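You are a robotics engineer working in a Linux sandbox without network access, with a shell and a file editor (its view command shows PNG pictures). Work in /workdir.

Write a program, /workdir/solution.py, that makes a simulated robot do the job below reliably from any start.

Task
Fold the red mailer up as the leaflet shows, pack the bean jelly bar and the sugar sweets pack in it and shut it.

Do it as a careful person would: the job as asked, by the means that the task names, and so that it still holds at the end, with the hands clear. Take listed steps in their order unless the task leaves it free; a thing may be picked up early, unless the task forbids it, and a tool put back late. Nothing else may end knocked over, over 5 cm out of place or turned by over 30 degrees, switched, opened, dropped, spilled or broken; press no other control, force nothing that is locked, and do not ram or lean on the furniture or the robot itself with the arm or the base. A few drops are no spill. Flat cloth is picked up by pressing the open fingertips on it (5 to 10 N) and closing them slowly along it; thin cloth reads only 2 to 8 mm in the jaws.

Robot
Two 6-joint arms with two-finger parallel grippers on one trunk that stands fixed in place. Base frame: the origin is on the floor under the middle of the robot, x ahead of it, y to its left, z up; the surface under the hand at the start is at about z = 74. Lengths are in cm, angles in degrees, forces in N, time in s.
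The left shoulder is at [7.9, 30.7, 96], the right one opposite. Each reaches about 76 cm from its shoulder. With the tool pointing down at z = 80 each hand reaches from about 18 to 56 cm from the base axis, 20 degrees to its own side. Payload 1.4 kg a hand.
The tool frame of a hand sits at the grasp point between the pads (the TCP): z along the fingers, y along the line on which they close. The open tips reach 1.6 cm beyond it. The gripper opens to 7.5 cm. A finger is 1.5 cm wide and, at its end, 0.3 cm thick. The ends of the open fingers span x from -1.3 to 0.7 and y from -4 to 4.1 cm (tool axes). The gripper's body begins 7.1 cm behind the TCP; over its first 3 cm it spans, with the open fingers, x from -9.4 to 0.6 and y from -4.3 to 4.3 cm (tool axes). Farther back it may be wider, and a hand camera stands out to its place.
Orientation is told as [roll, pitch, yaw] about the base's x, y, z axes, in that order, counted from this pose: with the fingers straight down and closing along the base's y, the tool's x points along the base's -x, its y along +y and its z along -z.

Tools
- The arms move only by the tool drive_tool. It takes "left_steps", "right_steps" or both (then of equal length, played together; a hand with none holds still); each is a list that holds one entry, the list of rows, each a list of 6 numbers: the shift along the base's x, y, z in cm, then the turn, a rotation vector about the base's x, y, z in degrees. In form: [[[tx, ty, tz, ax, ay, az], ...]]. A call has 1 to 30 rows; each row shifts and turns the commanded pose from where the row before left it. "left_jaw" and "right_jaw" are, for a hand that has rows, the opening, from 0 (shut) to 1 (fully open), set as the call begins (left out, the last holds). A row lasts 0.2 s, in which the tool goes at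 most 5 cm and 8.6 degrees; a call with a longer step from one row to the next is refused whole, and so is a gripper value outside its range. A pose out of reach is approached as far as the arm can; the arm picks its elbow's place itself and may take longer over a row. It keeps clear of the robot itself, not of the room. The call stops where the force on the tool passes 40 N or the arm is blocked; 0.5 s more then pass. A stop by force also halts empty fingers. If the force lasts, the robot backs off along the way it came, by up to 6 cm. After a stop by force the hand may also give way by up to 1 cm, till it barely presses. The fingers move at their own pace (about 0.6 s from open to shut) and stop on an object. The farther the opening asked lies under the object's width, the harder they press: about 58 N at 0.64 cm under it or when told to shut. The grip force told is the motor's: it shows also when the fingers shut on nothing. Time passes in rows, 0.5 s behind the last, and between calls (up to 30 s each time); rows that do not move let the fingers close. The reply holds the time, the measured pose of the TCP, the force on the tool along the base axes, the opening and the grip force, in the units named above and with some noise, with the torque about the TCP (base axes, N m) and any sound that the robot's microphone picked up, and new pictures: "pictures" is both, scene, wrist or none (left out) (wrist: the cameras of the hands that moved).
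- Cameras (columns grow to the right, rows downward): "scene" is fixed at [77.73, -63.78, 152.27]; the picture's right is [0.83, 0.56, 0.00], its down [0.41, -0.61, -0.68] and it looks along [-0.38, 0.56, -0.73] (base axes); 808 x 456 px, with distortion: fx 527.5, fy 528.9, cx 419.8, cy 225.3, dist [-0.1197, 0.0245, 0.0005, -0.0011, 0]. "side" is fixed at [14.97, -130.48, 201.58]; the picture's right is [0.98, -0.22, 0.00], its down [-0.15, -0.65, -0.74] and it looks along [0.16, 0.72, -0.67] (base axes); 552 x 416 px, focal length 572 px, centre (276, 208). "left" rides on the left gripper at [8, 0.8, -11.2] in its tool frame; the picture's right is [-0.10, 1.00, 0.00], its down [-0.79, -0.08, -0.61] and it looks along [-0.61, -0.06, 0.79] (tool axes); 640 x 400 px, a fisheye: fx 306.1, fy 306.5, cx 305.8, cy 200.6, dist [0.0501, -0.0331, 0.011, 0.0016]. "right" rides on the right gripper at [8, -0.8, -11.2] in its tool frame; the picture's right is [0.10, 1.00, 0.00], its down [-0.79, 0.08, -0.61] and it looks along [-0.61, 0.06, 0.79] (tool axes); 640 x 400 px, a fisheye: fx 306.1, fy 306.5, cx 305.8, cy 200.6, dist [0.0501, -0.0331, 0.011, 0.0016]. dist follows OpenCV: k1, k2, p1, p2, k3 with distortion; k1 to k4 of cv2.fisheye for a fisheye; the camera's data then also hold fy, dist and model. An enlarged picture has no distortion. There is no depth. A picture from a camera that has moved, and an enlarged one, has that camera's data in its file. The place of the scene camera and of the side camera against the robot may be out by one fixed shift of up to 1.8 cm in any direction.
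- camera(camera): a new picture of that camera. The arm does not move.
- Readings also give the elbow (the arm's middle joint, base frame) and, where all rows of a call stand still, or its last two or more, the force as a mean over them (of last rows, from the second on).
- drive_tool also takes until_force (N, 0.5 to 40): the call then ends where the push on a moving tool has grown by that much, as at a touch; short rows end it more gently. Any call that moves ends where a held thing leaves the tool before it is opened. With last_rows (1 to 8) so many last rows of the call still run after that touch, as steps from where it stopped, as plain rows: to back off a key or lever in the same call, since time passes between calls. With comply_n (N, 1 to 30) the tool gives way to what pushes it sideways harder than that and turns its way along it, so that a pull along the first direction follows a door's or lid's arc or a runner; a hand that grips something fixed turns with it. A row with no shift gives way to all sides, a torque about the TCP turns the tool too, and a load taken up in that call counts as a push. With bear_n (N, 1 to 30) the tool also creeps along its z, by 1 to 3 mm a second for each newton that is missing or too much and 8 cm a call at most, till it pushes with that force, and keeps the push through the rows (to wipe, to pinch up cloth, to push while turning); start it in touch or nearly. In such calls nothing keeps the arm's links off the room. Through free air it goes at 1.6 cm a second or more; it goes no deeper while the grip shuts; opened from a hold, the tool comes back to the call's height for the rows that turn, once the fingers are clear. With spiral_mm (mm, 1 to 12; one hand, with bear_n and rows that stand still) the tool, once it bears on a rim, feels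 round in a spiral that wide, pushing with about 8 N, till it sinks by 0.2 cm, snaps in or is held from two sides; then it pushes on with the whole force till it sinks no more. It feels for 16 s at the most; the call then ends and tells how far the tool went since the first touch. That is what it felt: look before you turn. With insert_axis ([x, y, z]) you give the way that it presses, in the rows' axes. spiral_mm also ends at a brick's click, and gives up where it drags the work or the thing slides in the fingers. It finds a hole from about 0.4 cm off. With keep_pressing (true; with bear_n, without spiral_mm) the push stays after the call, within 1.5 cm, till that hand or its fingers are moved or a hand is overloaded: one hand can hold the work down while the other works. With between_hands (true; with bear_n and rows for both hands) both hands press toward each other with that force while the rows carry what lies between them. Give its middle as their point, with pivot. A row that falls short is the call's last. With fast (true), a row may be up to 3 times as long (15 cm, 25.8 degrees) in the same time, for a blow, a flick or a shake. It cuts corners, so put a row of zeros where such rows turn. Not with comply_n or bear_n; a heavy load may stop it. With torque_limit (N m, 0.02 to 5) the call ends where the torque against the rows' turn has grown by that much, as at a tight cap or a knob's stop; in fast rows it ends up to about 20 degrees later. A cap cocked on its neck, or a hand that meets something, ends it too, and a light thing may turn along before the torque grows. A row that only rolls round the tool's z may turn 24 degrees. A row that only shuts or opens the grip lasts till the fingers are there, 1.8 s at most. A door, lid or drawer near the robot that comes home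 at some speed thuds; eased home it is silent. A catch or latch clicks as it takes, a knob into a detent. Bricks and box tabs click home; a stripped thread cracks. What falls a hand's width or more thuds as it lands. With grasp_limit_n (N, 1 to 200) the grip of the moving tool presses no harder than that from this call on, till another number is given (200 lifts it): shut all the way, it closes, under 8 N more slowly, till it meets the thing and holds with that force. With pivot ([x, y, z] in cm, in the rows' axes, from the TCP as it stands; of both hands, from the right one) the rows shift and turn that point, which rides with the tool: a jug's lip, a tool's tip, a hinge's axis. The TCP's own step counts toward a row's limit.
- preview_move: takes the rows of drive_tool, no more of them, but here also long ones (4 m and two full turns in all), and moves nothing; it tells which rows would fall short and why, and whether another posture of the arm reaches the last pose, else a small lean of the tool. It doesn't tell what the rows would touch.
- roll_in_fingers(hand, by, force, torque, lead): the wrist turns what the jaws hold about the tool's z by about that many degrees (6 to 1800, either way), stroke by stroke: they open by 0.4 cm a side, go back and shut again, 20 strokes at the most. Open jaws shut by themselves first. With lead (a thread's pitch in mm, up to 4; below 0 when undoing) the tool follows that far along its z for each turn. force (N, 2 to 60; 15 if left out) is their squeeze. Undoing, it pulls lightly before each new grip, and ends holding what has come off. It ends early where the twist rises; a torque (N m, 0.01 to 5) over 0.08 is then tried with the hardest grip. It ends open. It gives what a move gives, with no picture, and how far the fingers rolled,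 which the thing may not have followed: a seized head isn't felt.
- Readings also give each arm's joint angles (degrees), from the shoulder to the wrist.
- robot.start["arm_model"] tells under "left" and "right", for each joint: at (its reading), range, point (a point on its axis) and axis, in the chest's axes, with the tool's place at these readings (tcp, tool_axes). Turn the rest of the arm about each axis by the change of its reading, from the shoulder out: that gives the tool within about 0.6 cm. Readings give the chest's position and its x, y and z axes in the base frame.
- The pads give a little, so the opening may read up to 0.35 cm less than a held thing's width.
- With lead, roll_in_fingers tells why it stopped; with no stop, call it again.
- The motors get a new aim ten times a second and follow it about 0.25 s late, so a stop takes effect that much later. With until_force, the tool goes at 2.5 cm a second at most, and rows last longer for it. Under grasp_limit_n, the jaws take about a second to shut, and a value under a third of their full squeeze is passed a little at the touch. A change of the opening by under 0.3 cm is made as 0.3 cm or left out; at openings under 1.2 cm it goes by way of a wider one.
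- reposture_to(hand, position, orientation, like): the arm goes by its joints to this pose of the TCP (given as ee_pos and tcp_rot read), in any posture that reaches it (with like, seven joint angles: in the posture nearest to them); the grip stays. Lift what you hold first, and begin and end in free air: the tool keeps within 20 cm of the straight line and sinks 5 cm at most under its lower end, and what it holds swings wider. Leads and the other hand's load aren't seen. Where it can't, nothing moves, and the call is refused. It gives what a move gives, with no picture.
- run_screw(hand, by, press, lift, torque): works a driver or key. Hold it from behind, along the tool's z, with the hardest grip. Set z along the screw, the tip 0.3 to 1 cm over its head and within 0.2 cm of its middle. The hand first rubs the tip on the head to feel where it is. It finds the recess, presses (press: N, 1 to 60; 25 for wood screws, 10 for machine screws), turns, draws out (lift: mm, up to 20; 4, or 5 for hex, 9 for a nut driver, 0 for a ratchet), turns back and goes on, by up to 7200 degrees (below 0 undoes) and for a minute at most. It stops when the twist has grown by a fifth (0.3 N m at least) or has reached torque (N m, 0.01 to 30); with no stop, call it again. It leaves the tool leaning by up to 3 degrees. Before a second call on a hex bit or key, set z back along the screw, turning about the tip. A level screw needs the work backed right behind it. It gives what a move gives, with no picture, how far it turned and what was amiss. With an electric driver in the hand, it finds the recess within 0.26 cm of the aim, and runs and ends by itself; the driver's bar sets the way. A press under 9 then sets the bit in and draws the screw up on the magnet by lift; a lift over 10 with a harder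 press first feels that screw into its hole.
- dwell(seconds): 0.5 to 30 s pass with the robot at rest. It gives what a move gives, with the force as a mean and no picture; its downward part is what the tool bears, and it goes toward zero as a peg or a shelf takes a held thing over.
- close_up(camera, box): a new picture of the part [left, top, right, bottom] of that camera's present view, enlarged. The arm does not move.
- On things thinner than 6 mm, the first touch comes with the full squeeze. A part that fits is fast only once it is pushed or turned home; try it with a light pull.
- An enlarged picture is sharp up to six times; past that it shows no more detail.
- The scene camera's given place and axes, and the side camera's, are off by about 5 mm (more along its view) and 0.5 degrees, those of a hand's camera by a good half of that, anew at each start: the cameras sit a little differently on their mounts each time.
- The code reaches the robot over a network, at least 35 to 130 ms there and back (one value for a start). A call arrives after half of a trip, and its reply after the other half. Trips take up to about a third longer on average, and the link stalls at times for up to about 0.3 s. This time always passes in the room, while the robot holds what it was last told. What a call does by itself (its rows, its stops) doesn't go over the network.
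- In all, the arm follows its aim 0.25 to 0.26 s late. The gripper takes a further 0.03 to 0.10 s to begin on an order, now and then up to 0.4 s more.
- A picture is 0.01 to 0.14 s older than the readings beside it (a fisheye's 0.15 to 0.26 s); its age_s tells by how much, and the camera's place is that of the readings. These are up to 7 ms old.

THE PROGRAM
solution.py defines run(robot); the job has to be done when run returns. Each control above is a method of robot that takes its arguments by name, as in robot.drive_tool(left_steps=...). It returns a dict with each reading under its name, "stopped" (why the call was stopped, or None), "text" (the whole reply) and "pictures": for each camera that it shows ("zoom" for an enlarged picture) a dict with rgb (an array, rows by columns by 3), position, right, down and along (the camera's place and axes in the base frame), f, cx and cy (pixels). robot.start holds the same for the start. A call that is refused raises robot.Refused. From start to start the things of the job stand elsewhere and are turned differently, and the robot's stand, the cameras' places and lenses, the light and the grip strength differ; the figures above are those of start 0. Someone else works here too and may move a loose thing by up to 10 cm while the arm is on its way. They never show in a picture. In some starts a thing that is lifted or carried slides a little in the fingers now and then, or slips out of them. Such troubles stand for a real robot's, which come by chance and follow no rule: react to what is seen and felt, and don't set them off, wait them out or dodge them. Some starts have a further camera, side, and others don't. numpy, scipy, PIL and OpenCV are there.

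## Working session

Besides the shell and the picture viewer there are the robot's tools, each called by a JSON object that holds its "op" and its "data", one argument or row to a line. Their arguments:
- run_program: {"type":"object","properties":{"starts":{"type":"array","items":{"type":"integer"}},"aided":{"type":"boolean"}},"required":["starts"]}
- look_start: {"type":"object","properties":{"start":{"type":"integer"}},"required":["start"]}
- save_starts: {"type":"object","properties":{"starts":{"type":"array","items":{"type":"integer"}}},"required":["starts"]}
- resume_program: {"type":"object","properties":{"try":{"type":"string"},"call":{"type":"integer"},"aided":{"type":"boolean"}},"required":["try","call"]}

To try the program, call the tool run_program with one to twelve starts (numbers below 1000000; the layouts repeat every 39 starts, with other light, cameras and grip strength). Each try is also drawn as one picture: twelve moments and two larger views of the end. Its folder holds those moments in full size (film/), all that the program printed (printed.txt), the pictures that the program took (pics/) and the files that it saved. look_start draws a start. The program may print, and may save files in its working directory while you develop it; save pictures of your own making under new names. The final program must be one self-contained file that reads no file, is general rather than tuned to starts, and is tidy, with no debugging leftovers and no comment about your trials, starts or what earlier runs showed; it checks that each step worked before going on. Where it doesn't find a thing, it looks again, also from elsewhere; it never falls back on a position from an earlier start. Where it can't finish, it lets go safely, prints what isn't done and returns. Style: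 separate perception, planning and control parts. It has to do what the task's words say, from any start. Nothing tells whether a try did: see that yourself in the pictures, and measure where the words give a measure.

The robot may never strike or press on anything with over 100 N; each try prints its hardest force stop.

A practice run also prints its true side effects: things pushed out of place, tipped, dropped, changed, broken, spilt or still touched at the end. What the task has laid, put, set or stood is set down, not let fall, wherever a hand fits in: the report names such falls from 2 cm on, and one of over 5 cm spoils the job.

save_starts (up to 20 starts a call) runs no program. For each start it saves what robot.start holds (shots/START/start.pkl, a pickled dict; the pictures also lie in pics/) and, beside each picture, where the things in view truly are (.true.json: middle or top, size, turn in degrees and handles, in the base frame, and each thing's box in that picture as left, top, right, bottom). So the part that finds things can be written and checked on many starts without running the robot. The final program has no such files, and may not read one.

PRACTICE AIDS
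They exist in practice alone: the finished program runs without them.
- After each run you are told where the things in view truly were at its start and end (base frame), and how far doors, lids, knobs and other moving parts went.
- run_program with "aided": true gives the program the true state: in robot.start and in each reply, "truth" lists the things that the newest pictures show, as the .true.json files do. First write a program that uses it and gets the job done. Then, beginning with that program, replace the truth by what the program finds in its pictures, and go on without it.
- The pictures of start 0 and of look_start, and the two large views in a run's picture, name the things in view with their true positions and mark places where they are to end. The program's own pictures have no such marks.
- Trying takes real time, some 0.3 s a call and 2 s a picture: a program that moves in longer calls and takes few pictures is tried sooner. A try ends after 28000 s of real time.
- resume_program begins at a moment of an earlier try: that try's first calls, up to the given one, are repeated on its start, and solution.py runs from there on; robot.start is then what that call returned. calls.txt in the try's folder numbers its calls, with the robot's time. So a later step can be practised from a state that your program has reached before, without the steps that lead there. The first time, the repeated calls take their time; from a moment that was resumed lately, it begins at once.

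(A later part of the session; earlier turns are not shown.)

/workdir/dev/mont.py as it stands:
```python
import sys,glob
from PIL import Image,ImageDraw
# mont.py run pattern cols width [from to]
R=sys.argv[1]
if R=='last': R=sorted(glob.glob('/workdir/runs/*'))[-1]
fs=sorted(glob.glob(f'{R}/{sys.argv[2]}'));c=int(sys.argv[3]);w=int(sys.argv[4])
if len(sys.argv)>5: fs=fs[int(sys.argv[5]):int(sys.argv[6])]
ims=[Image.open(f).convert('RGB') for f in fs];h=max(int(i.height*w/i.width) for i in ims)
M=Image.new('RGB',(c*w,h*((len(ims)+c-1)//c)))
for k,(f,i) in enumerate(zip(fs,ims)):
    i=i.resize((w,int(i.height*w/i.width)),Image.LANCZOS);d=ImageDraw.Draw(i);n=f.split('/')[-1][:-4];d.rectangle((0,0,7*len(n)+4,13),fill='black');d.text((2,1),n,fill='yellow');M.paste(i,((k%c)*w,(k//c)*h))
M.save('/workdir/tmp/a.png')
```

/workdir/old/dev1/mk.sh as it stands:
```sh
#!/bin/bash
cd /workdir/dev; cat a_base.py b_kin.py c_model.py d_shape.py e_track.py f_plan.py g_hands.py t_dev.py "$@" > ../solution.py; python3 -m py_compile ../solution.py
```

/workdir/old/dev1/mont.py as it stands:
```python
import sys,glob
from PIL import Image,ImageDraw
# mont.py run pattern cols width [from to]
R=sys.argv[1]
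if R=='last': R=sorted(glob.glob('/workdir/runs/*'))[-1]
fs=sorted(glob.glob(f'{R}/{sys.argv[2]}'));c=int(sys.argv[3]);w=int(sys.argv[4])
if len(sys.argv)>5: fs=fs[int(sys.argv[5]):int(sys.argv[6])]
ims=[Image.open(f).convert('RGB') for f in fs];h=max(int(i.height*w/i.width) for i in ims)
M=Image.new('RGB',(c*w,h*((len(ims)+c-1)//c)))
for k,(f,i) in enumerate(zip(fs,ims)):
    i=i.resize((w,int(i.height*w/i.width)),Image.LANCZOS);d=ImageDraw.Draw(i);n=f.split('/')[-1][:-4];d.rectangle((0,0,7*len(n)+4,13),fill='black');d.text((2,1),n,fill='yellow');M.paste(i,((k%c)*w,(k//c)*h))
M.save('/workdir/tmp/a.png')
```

```bash
cd /workdir; python3 dev/mont.py last 'pics/23[45]_zoom.png' 2 700
```

```text
(no output)
```

View /workdir/tmp/a.png

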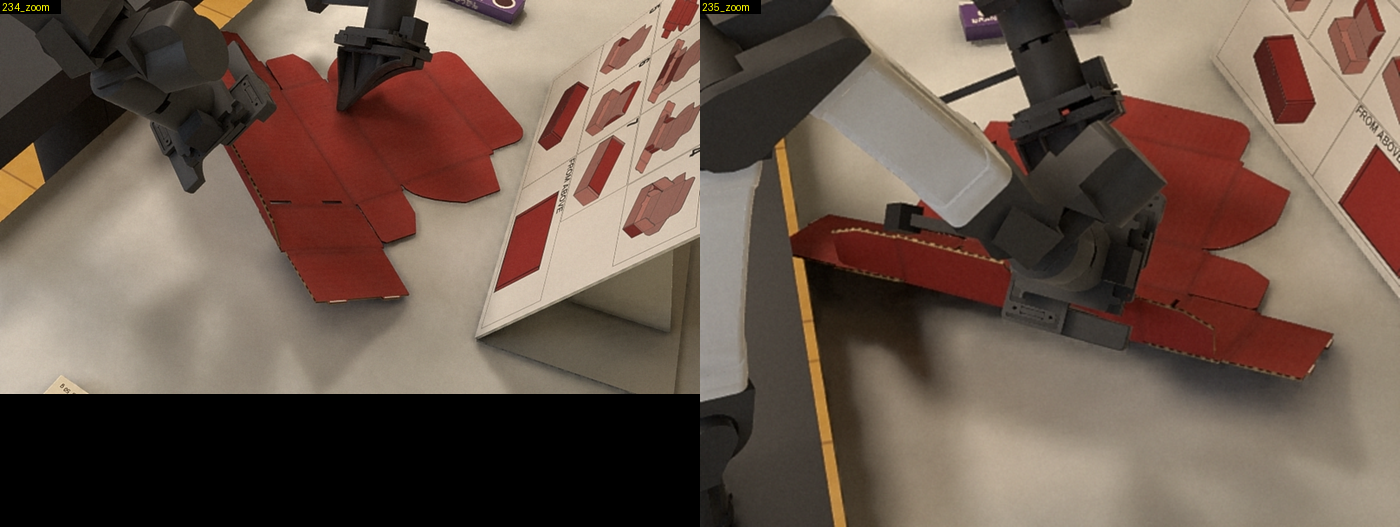

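```bash
cd /workdir/dev; wc -l *.py mk.sh; cat mk.sh; cat a_base.py b_kin.py
```

```text
   151 a_base.py
    81 b_kin.py
    99 c_model.py
   100 d_shape.py
   375 e_track.py
   490 f_plan.py
   186 g_hands.py
    70 h_eyes.py
   656 i_job.py
    31 lib.py
    12 mont.py
   165 z_hook.py
     5 mk.sh
  2421 total
#!/bin/bash
# mk.sh [final | "python lines"]
cd /workdir/dev; F="a_base.py b_kin.py c_model.py d_shape.py e_track.py f_plan.py g_hands.py h_eyes.py i_job.py"
if [ "$1" = final ]; then cat $F > ../solution.py; else cat $F z_hook.py > ../solution.py; echo "$1" >> ../solution.py; fi
python3 -m py_compile ../solution.py
import numpy as np
import cv2
from scipy.spatial.transform import Rotation

# ----------------------------------------------------------------------------
# Geometry helpers
# ----------------------------------------------------------------------------
EX, EY, EZ = np.eye(3)
TOOL_DOWN = np.diag([-1.0, 1.0, -1.0])
SIDES = ("left", "right")


def vec(*values):
    return np.array(values, float)


def unit(v):
    v = np.asarray(v, float)
    return v / max(np.linalg.norm(v), 1e-12)


def cosd(a):
    return np.cos(np.radians(a))


def sind(a):
    return np.sin(np.radians(a))


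def wrap(a):
    return (a + 180.0) % 360.0 - 180.0


def heading(v):
    return float(np.degrees(np.arctan2(v[1], v[0])))


def rotvec(v):
    """Rotation matrix of a rotation vector in degrees."""
    return cv2.Rodrigues(np.radians(np.asarray(v, float)))[0]


def turn_of(R):
    """Rotation vector in degrees of a rotation matrix."""
    return Rotation.from_matrix(R).as_rotvec(degrees=True)


def frame(R=None, p=None):
    T = np.eye(4)
    if R is not None:
        T[:3, :3] = R
    if p is not None:
        T[:3, 3] = p
    return T


def inverse(T):
    return frame(T[:3, :3].T, -T[:3, :3].T @ T[:3, 3])


def apply(T, points):
    return np.asarray(points, float) @ T[:3, :3].T + T[:3, 3]


def turn_about(point, turn):
    """Rigid motion that turns about an axis through a point."""
    R = rotvec(turn)
    return frame(R, point - R @ point)


def flat_pose(x, y, z, yaw):
    return frame(rotvec(EZ * yaw), (x, y, z))


def tool_axes(along, across):
    """Tool orientation with the fingers along one direction and x as near as can be to another."""
    z = unit(along)
    x = unit(across - z * np.dot(across, z))
    return np.column_stack([x, np.cross(z, x), z])


def blend(A, B, s):
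    """The pose a share s of the way from A to B."""
    R = rotvec(turn_of(B[:3, :3] @ A[:3, :3].T) * s) @ A[:3, :3]
    return frame(R, A[:3, 3] + (B[:3, 3] - A[:3, 3]) * s)


def read_pose(reply, side):
    R = Rotation.from_euler("xyz", reply[side + "_tcp_rot"], degrees=True).as_matrix()
    return frame(R @ TOOL_DOWN, reply[side + "_ee_pos"])


# ----------------------------------------------------------------------------
# Cameras
# ----------------------------------------------------------------------------
class Picture:
    """A picture with its lens and its pose (columns: right, down, along)."""

    def __init__(self, data):
        self.rgb = np.ascontiguousarray(data["rgb"])
        self.height, self.width = self.rgb.shape[:2]
        R = np.column_stack([data["right"], data["down"], data["along"]])
        u, _, vt = np.linalg.svd(R)
        self.pose = frame(u @ vt, data["position"])
        self.focal = vec(data["f"], data.get("fy", data["f"]))
        self.centre = vec(data["cx"], data["cy"])
        self.model = data.get("model")
        self.dist = np.asarray(data.get("dist", np.zeros(5)), float)

    def pixels(self, local):
        """Pixels of points given in the camera's own axes."""
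        x, y, z = local[..., 0], local[..., 1], local[..., 2]
        k = self.dist
        if self.model == "fisheye":
            r = np.hypot(x, y) + 1e-9
            t = np.minimum(np.arctan2(r, z), 1.6)
            t2 = t * t
            s = t * (1 + t2 * (k[0] + t2 * (k[1] + t2 * (k[2] + t2 * k[3])))) / r
            a, b = x * s, y * s
        else:
            z = np.maximum(z, 1e-3)
            a, b = x / z, y / z
            r2 = np.minimum(a * a + b * b, 1.5)
            s = 1 + r2 * (k[0] + r2 * (k[1] + r2 * k[4]))
            a, b = (a * s + 2 * k[2] * a * b + k[3] * (r2 + 2 * a * a),
                    b * s + k[2] * (r2 + 2 * b * b) + 2 * k[3] * a * b)
        return np.stack([a, b], -1) * self.focal + self.centre

    def project(self, points, pose=None):
        return self.pixels(apply(inverse(self.pose if pose is None else pose), points))

    def rays(self, pixels):
        """Unit rays of pixels, in the camera's own axes."""
        q = (np.asarray(pixels, float).reshape(-1, 2) - self.centre) / self.focal
        k = self.dist
        if self.model == "fisheye":
            r = np.linalg.norm(q, axis=1) + 1e-9
            t = r.copy()
            for _ in range(8):
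                t2 = t * t
                t = r / (1 + t2 * (k[0] + t2 * (k[1] + t2 * (k[2] + t2 * k[3]))))
            return np.column_stack([q * (np.sin(t) / r)[:, None], np.cos(t)])
        flat = cv2.undistortPoints(q.reshape(-1, 1, 2), np.eye(3), k).reshape(-1, 2)
        d = np.column_stack([flat, np.ones(len(flat))])
        return d / np.linalg.norm(d, axis=1)[:, None]

    def on_level(self, pixels, z):
        """Where the rays of pixels meet the level plane at height z."""
        d = self.rays(pixels) @ self.pose[:3, :3].T
        eye = self.pose[:3, 3]
        return eye + d * ((z - eye[2]) / np.minimum(d[:, 2], -1e-3))[:, None]


# ----------------------------------------------------------------------------
# The arms: kinematics and shape
# ----------------------------------------------------------------------------
MIRROR = {"left": 1.0, "right": -1.0}
ARM_ROOT = {"left": vec(6.0, 30.0, 96.0), "right": vec(6.0, -30.0, 96.0)}
SHOULDER_OUT, UPPER_ARM, FOREARM, FOREARM_BEND = 2.0, 26.4, 25.22, 13.76
WRIST_LINK, HAND_LENGTH, HAND_CRANK = 7.4, 16.63, 4.4
JOINT_RANGE = np.array([[-148, 173], [-88, 118], [2, 175], [-88, 88], [2, 178], [-118, 118]], float)


def read_joints(reply, side):
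    return np.delete(np.array(reply[side + "_joint angles"], float), 2)


def forward(side, q):
    """Tool pose and the points shoulder, elbow, end of forearm and wrist for six joint angles."""
    s = MIRROR[side]
    out = vec(cosd(q[0]), -s * sind(q[0]), 0.0)
    across = np.cross(EZ, out)

    def leaning(angle):
        return sind(angle) * out + cosd(angle) * EZ

    shoulder = ARM_ROOT[side] + SHOULDER_OUT * out
    elbow = shoulder + UPPER_ARM * leaning(q[1])
    knuckle = elbow + FOREARM * leaning(q[1] + q[2] - FOREARM_BEND)
    pitch = q[1] + q[2] + q[3]
    wrist = knuckle + WRIST_LINK * leaning(pitch)
    z = cosd(q[4] - 90) * leaning(pitch) + s * sind(q[4] - 90) * across
    x = rotvec(-s * q[5] * z) @ leaning(pitch + 90)
    tool = frame(np.column_stack([x, np.cross(z, x), z]), wrist + HAND_LENGTH * z + HAND_CRANK * x)
    return tool, np.array([shoulder, elbow, knuckle, wrist])


def backward(side, tool):
    """Joint angles for a tool pose, and how many degrees they stay inside their ranges (below 0: out of reach)."""
    s = MIRROR[side]
    x, z = tool[:3, 0], tool[:3, 2]
    w = tool[:3, 3] - HAND_LENGTH * z - HAND_CRANK * x - ARM_ROOT[side]
    azimuth = np.arctan2(w[1], w[0])
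    out = vec(np.cos(azimuth), np.sin(azimuth), 0.0)
    across = vec(-out[1], out[0], 0.0)
    pitch = np.arctan2(z @ out, z[2]) % (2 * np.pi)
    swing = np.degrees(np.arcsin(np.clip(s * (z @ across), -1, 1)))
    r = np.hypot(w[0], w[1]) - SHOULDER_OUT - WRIST_LINK * np.sin(pitch)
    h = w[2] - WRIST_LINK * np.cos(pitch)
    span = np.hypot(r, h)
    c = (span ** 2 - UPPER_ARM ** 2 - FOREARM ** 2) / (2 * UPPER_ARM * FOREARM)
    bend = np.arccos(np.clip(c, -1, 1))
    lean = np.arctan2(r, h) - np.arctan2(FOREARM * np.sin(bend), UPPER_ARM + FOREARM * np.cos(bend))
    back = np.cos(pitch) * out - np.sin(pitch) * EZ
    roll = np.degrees(np.arctan2(-s * (x @ np.cross(z, back)), x @ back))
    q2, q3 = np.degrees(lean), np.degrees(bend) + FOREARM_BEND
    q = vec(-s * np.degrees(azimuth), q2, q3, np.degrees(pitch) - q2 - q3, 90 + swing, roll)
    slack = min(np.min(q - JOINT_RANGE[:, 0]), np.min(JOINT_RANGE[:, 1] - q),
                5.0 * (UPPER_ARM + FOREARM - 0.3 - span))
    return q, float(slack)


def jacobian(side, q):
    """Shift (cm) and turn (radians) of the tool for each radian of each joint."""
    tool = forward(side, q)[0]
    columns = []
    for step in np.eye(6) * 0.01:
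        moved = forward(side, q + step)[0]
        spin = moved[:3, :3] @ tool[:3, :3].T
        columns.append(np.r_[moved[:3, 3] - tool[:3, 3], spin[2, 1], spin[0, 2], spin[1, 0]])
    return np.array(columns).T / np.radians(0.01)


JOINT_STIFFNESS = vec(80.0, 80.0, 80.0, 10.0, 10.0, 10.0)
TIP = vec(0.0, 0.0, 1.6)


def joint_lead(side, q, force, point=TIP, moment=(0.0, 0.0, 0.0)):
    """Degrees by which the aim of the soft joints must lead for a point of the tool to give a force and a moment."""
    arm = forward(side, q)[0][:3, :3] @ point
    torque = jacobian(side, q).T @ np.r_[force, np.cross(arm, force) + moment] / 100.0
    return np.degrees(torque / JOINT_STIFFNESS)
```

```bash
cd /workdir/dev; cat c_model.py
```

```text
# ----------------------------------------------------------------------------
# The mailer. Its frame lies on the table: origin under the middle of the floor
# panel, x to its right, y to its back (the lid). Outlines are those of the flat
# blank. The floor and the back wall both turn up from the crease between them.
# ----------------------------------------------------------------------------
TABLE, CARD = 74.0, 0.25
HALF_WIDTH, HALF_DEPTH, WALL = 10.83, 6.65, 6.31
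EAR_X, RIM_X, INNER_X, INNER_END = 10.5, 17.13, 17.81, 24.0
LID_Y, TUCK_Y, TUCK_END, WING_X = 12.96, 25.9, 31.7, 9.7


class Panel:
    def __init__(self, name, parent, point, axis, outline):
        self.name, self.parent = name, parent
        self.point = vec(point[0], point[1], CARD / 2)
        self.axis = vec(axis[0], axis[1], 0.0)
        outline = np.array(outline, float)
        following = np.roll(outline, -1, 0)
        if np.sum(outline[:, 0] * following[:, 1] - outline[:, 1] * following[:, 0]) < 0:
            outline = outline[::-1]
        self.outline = outline


def build_panels():
    def both(half):
        return half + [(-x, y) for x, y in half[::-1]]

    front = [(EAR_X, -HALF_DEPTH), (EAR_X, -LID_Y), (1.05, -LID_Y), (0.95, -12.4), (0.5, -11.98)]
    tuck = [(9.2, TUCK_Y), (9.2, 29.8), (9.0, 30.55), (8.5, 31.15), (7.85, 31.55), (7.1, TUCK_END)]
    panels = [
        Panel("floor", None, (0, HALF_DEPTH), (-1, 0), both([(HALF_WIDTH, -HALF_DEPTH), (HALF_WIDTH, HALF_DEPTH)])),
        Panel("front", "floor", (0, -HALF_DEPTH), (-1, 0), both(front)),
        Panel("back", None, (0, HALF_DEPTH), (1, 0), both([(EAR_X, HALF_DEPTH), (EAR_X, LID_Y)])),
        Panel("lid", "back", (0, LID_Y), (1, 0), both([(WING_X, LID_Y), (WING_X, TUCK_Y)])),
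        Panel("tuck", "lid", (0, TUCK_Y), (1, 0), both(tuck)),
    ]
    ear = [(EAR_X, 6.95), (16.3, 6.95), (16.65, 7.4), (16.65, 11.15), (14.2, 12.5), (EAR_X, 12.75)]
    wing = [(WING_X, 13.15), (11.3, 13.8), (12.45, 14.75), (13.45, 15.95), (14.6, 17.85), (15.05, 18.9),
            (15.05, 23.45), (WING_X, 25.35)]

    def strip(x0, y0, x1, y1):
        return [(x0, -y0), (x1, -y1), (x1, y1), (x0, y0)]

    for s, tag in ((1, "R"), (-1, "L")):
        for name, parent, hinge, outline in (
                ("front_ear", "front", EAR_X, [(x, -y) for x, y in ear]),
                ("back_ear", "back", EAR_X, ear),
                ("outer", "floor", HALF_WIDTH, strip(HALF_WIDTH, 6.75, RIM_X, 6.75)),
                ("rim", "outer" + tag, RIM_X, strip(RIM_X, 6.35, INNER_X, 6.33)),
                ("inner", "rim" + tag, INNER_X, strip(INNER_X, 6.33, INNER_END, 6.05)),
                ("wing", "lid", WING_X, wing)):
            panels.append(Panel(name + tag, parent, (s * hinge, 0), (0, -s), [(s * x, y) for x, y in outline]))
    return {panel.name: panel for panel in panels}


PANELS = build_panels()
NAMES = list(PANELS)
OUTLINE = np.vstack([np.column_stack([p.outline, np.zeros(len(p.outline))]) for p in PANELS.values()])


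def panel_frames(pose, angles):
    """For each panel, the motion that takes its points of the flat blank to where they are now."""
    frames = {}
    for name, panel in PANELS.items():
        frames[name] = frames.get(panel.parent, pose) @ turn_about(panel.point, panel.axis * angles.get(name, 0.0))
    return frames


def on_table(x, y, facing):
    """The mailer's pose at a place, with its lid towards a heading."""
    return flat_pose(x, y, TABLE, facing - 90.0)


def nudged(pose, x, y, yaw):
    return frame(rotvec(EZ * yaw) @ pose[:3, :3], pose[:3, 3] + (x, y, 0.0))


# ----------------------------------------------------------------------------
# The things to pack. A frame lies under the middle of each, x along it. Their
# prints are sketched as patches (x0, y0, x1, y1) and discs (x, y, radius).
# ----------------------------------------------------------------------------
class Item:
    def __init__(self, name, size, sketch):
        self.name, self.size, self.sketch = name, vec(*size), sketch

    def outline(self, pose):
        return apply(pose, [(x, y, 0.0) * self.size / 2 for x in (-1.0, -0.5, 0.0, 0.5, 1.0) for y in (-1.0, 1.0)])


BAR = Item("bean jelly bar", (14.0, 4.5, 1.9), [
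    ((-7.0, -2.25, 7.0, 1.55), (112, 78, 138)), ((-7.0, 1.55, 7.0, 2.25), (218, 214, 221)),
    ((-5.4, -0.7, 1.2, 1.5), (172, 150, 184)), ((-6.3, -1.85, 2.1, -1.1), (148, 120, 166)),
    ((4.65, -0.3, 1.6), (190, 172, 196)), ((4.65, -0.3, 1.15), (76, 33, 35))])
PACK = Item("sugar sweets pack", (11.0, 5.2, 1.8), [
    ((-5.5, -2.6, 5.5, 1.85), (228, 218, 198)), ((-5.5, 1.85, 5.5, 2.6), (225, 225, 222)),
    ((-1.65, -0.75, 4.75, 1.35), (140, 126, 106)), ((-1.65, -1.9, 4.85, -1.3), (190, 176, 152)),
    ((-3.7, -0.3, 1.1), (221, 145, 161))])
```

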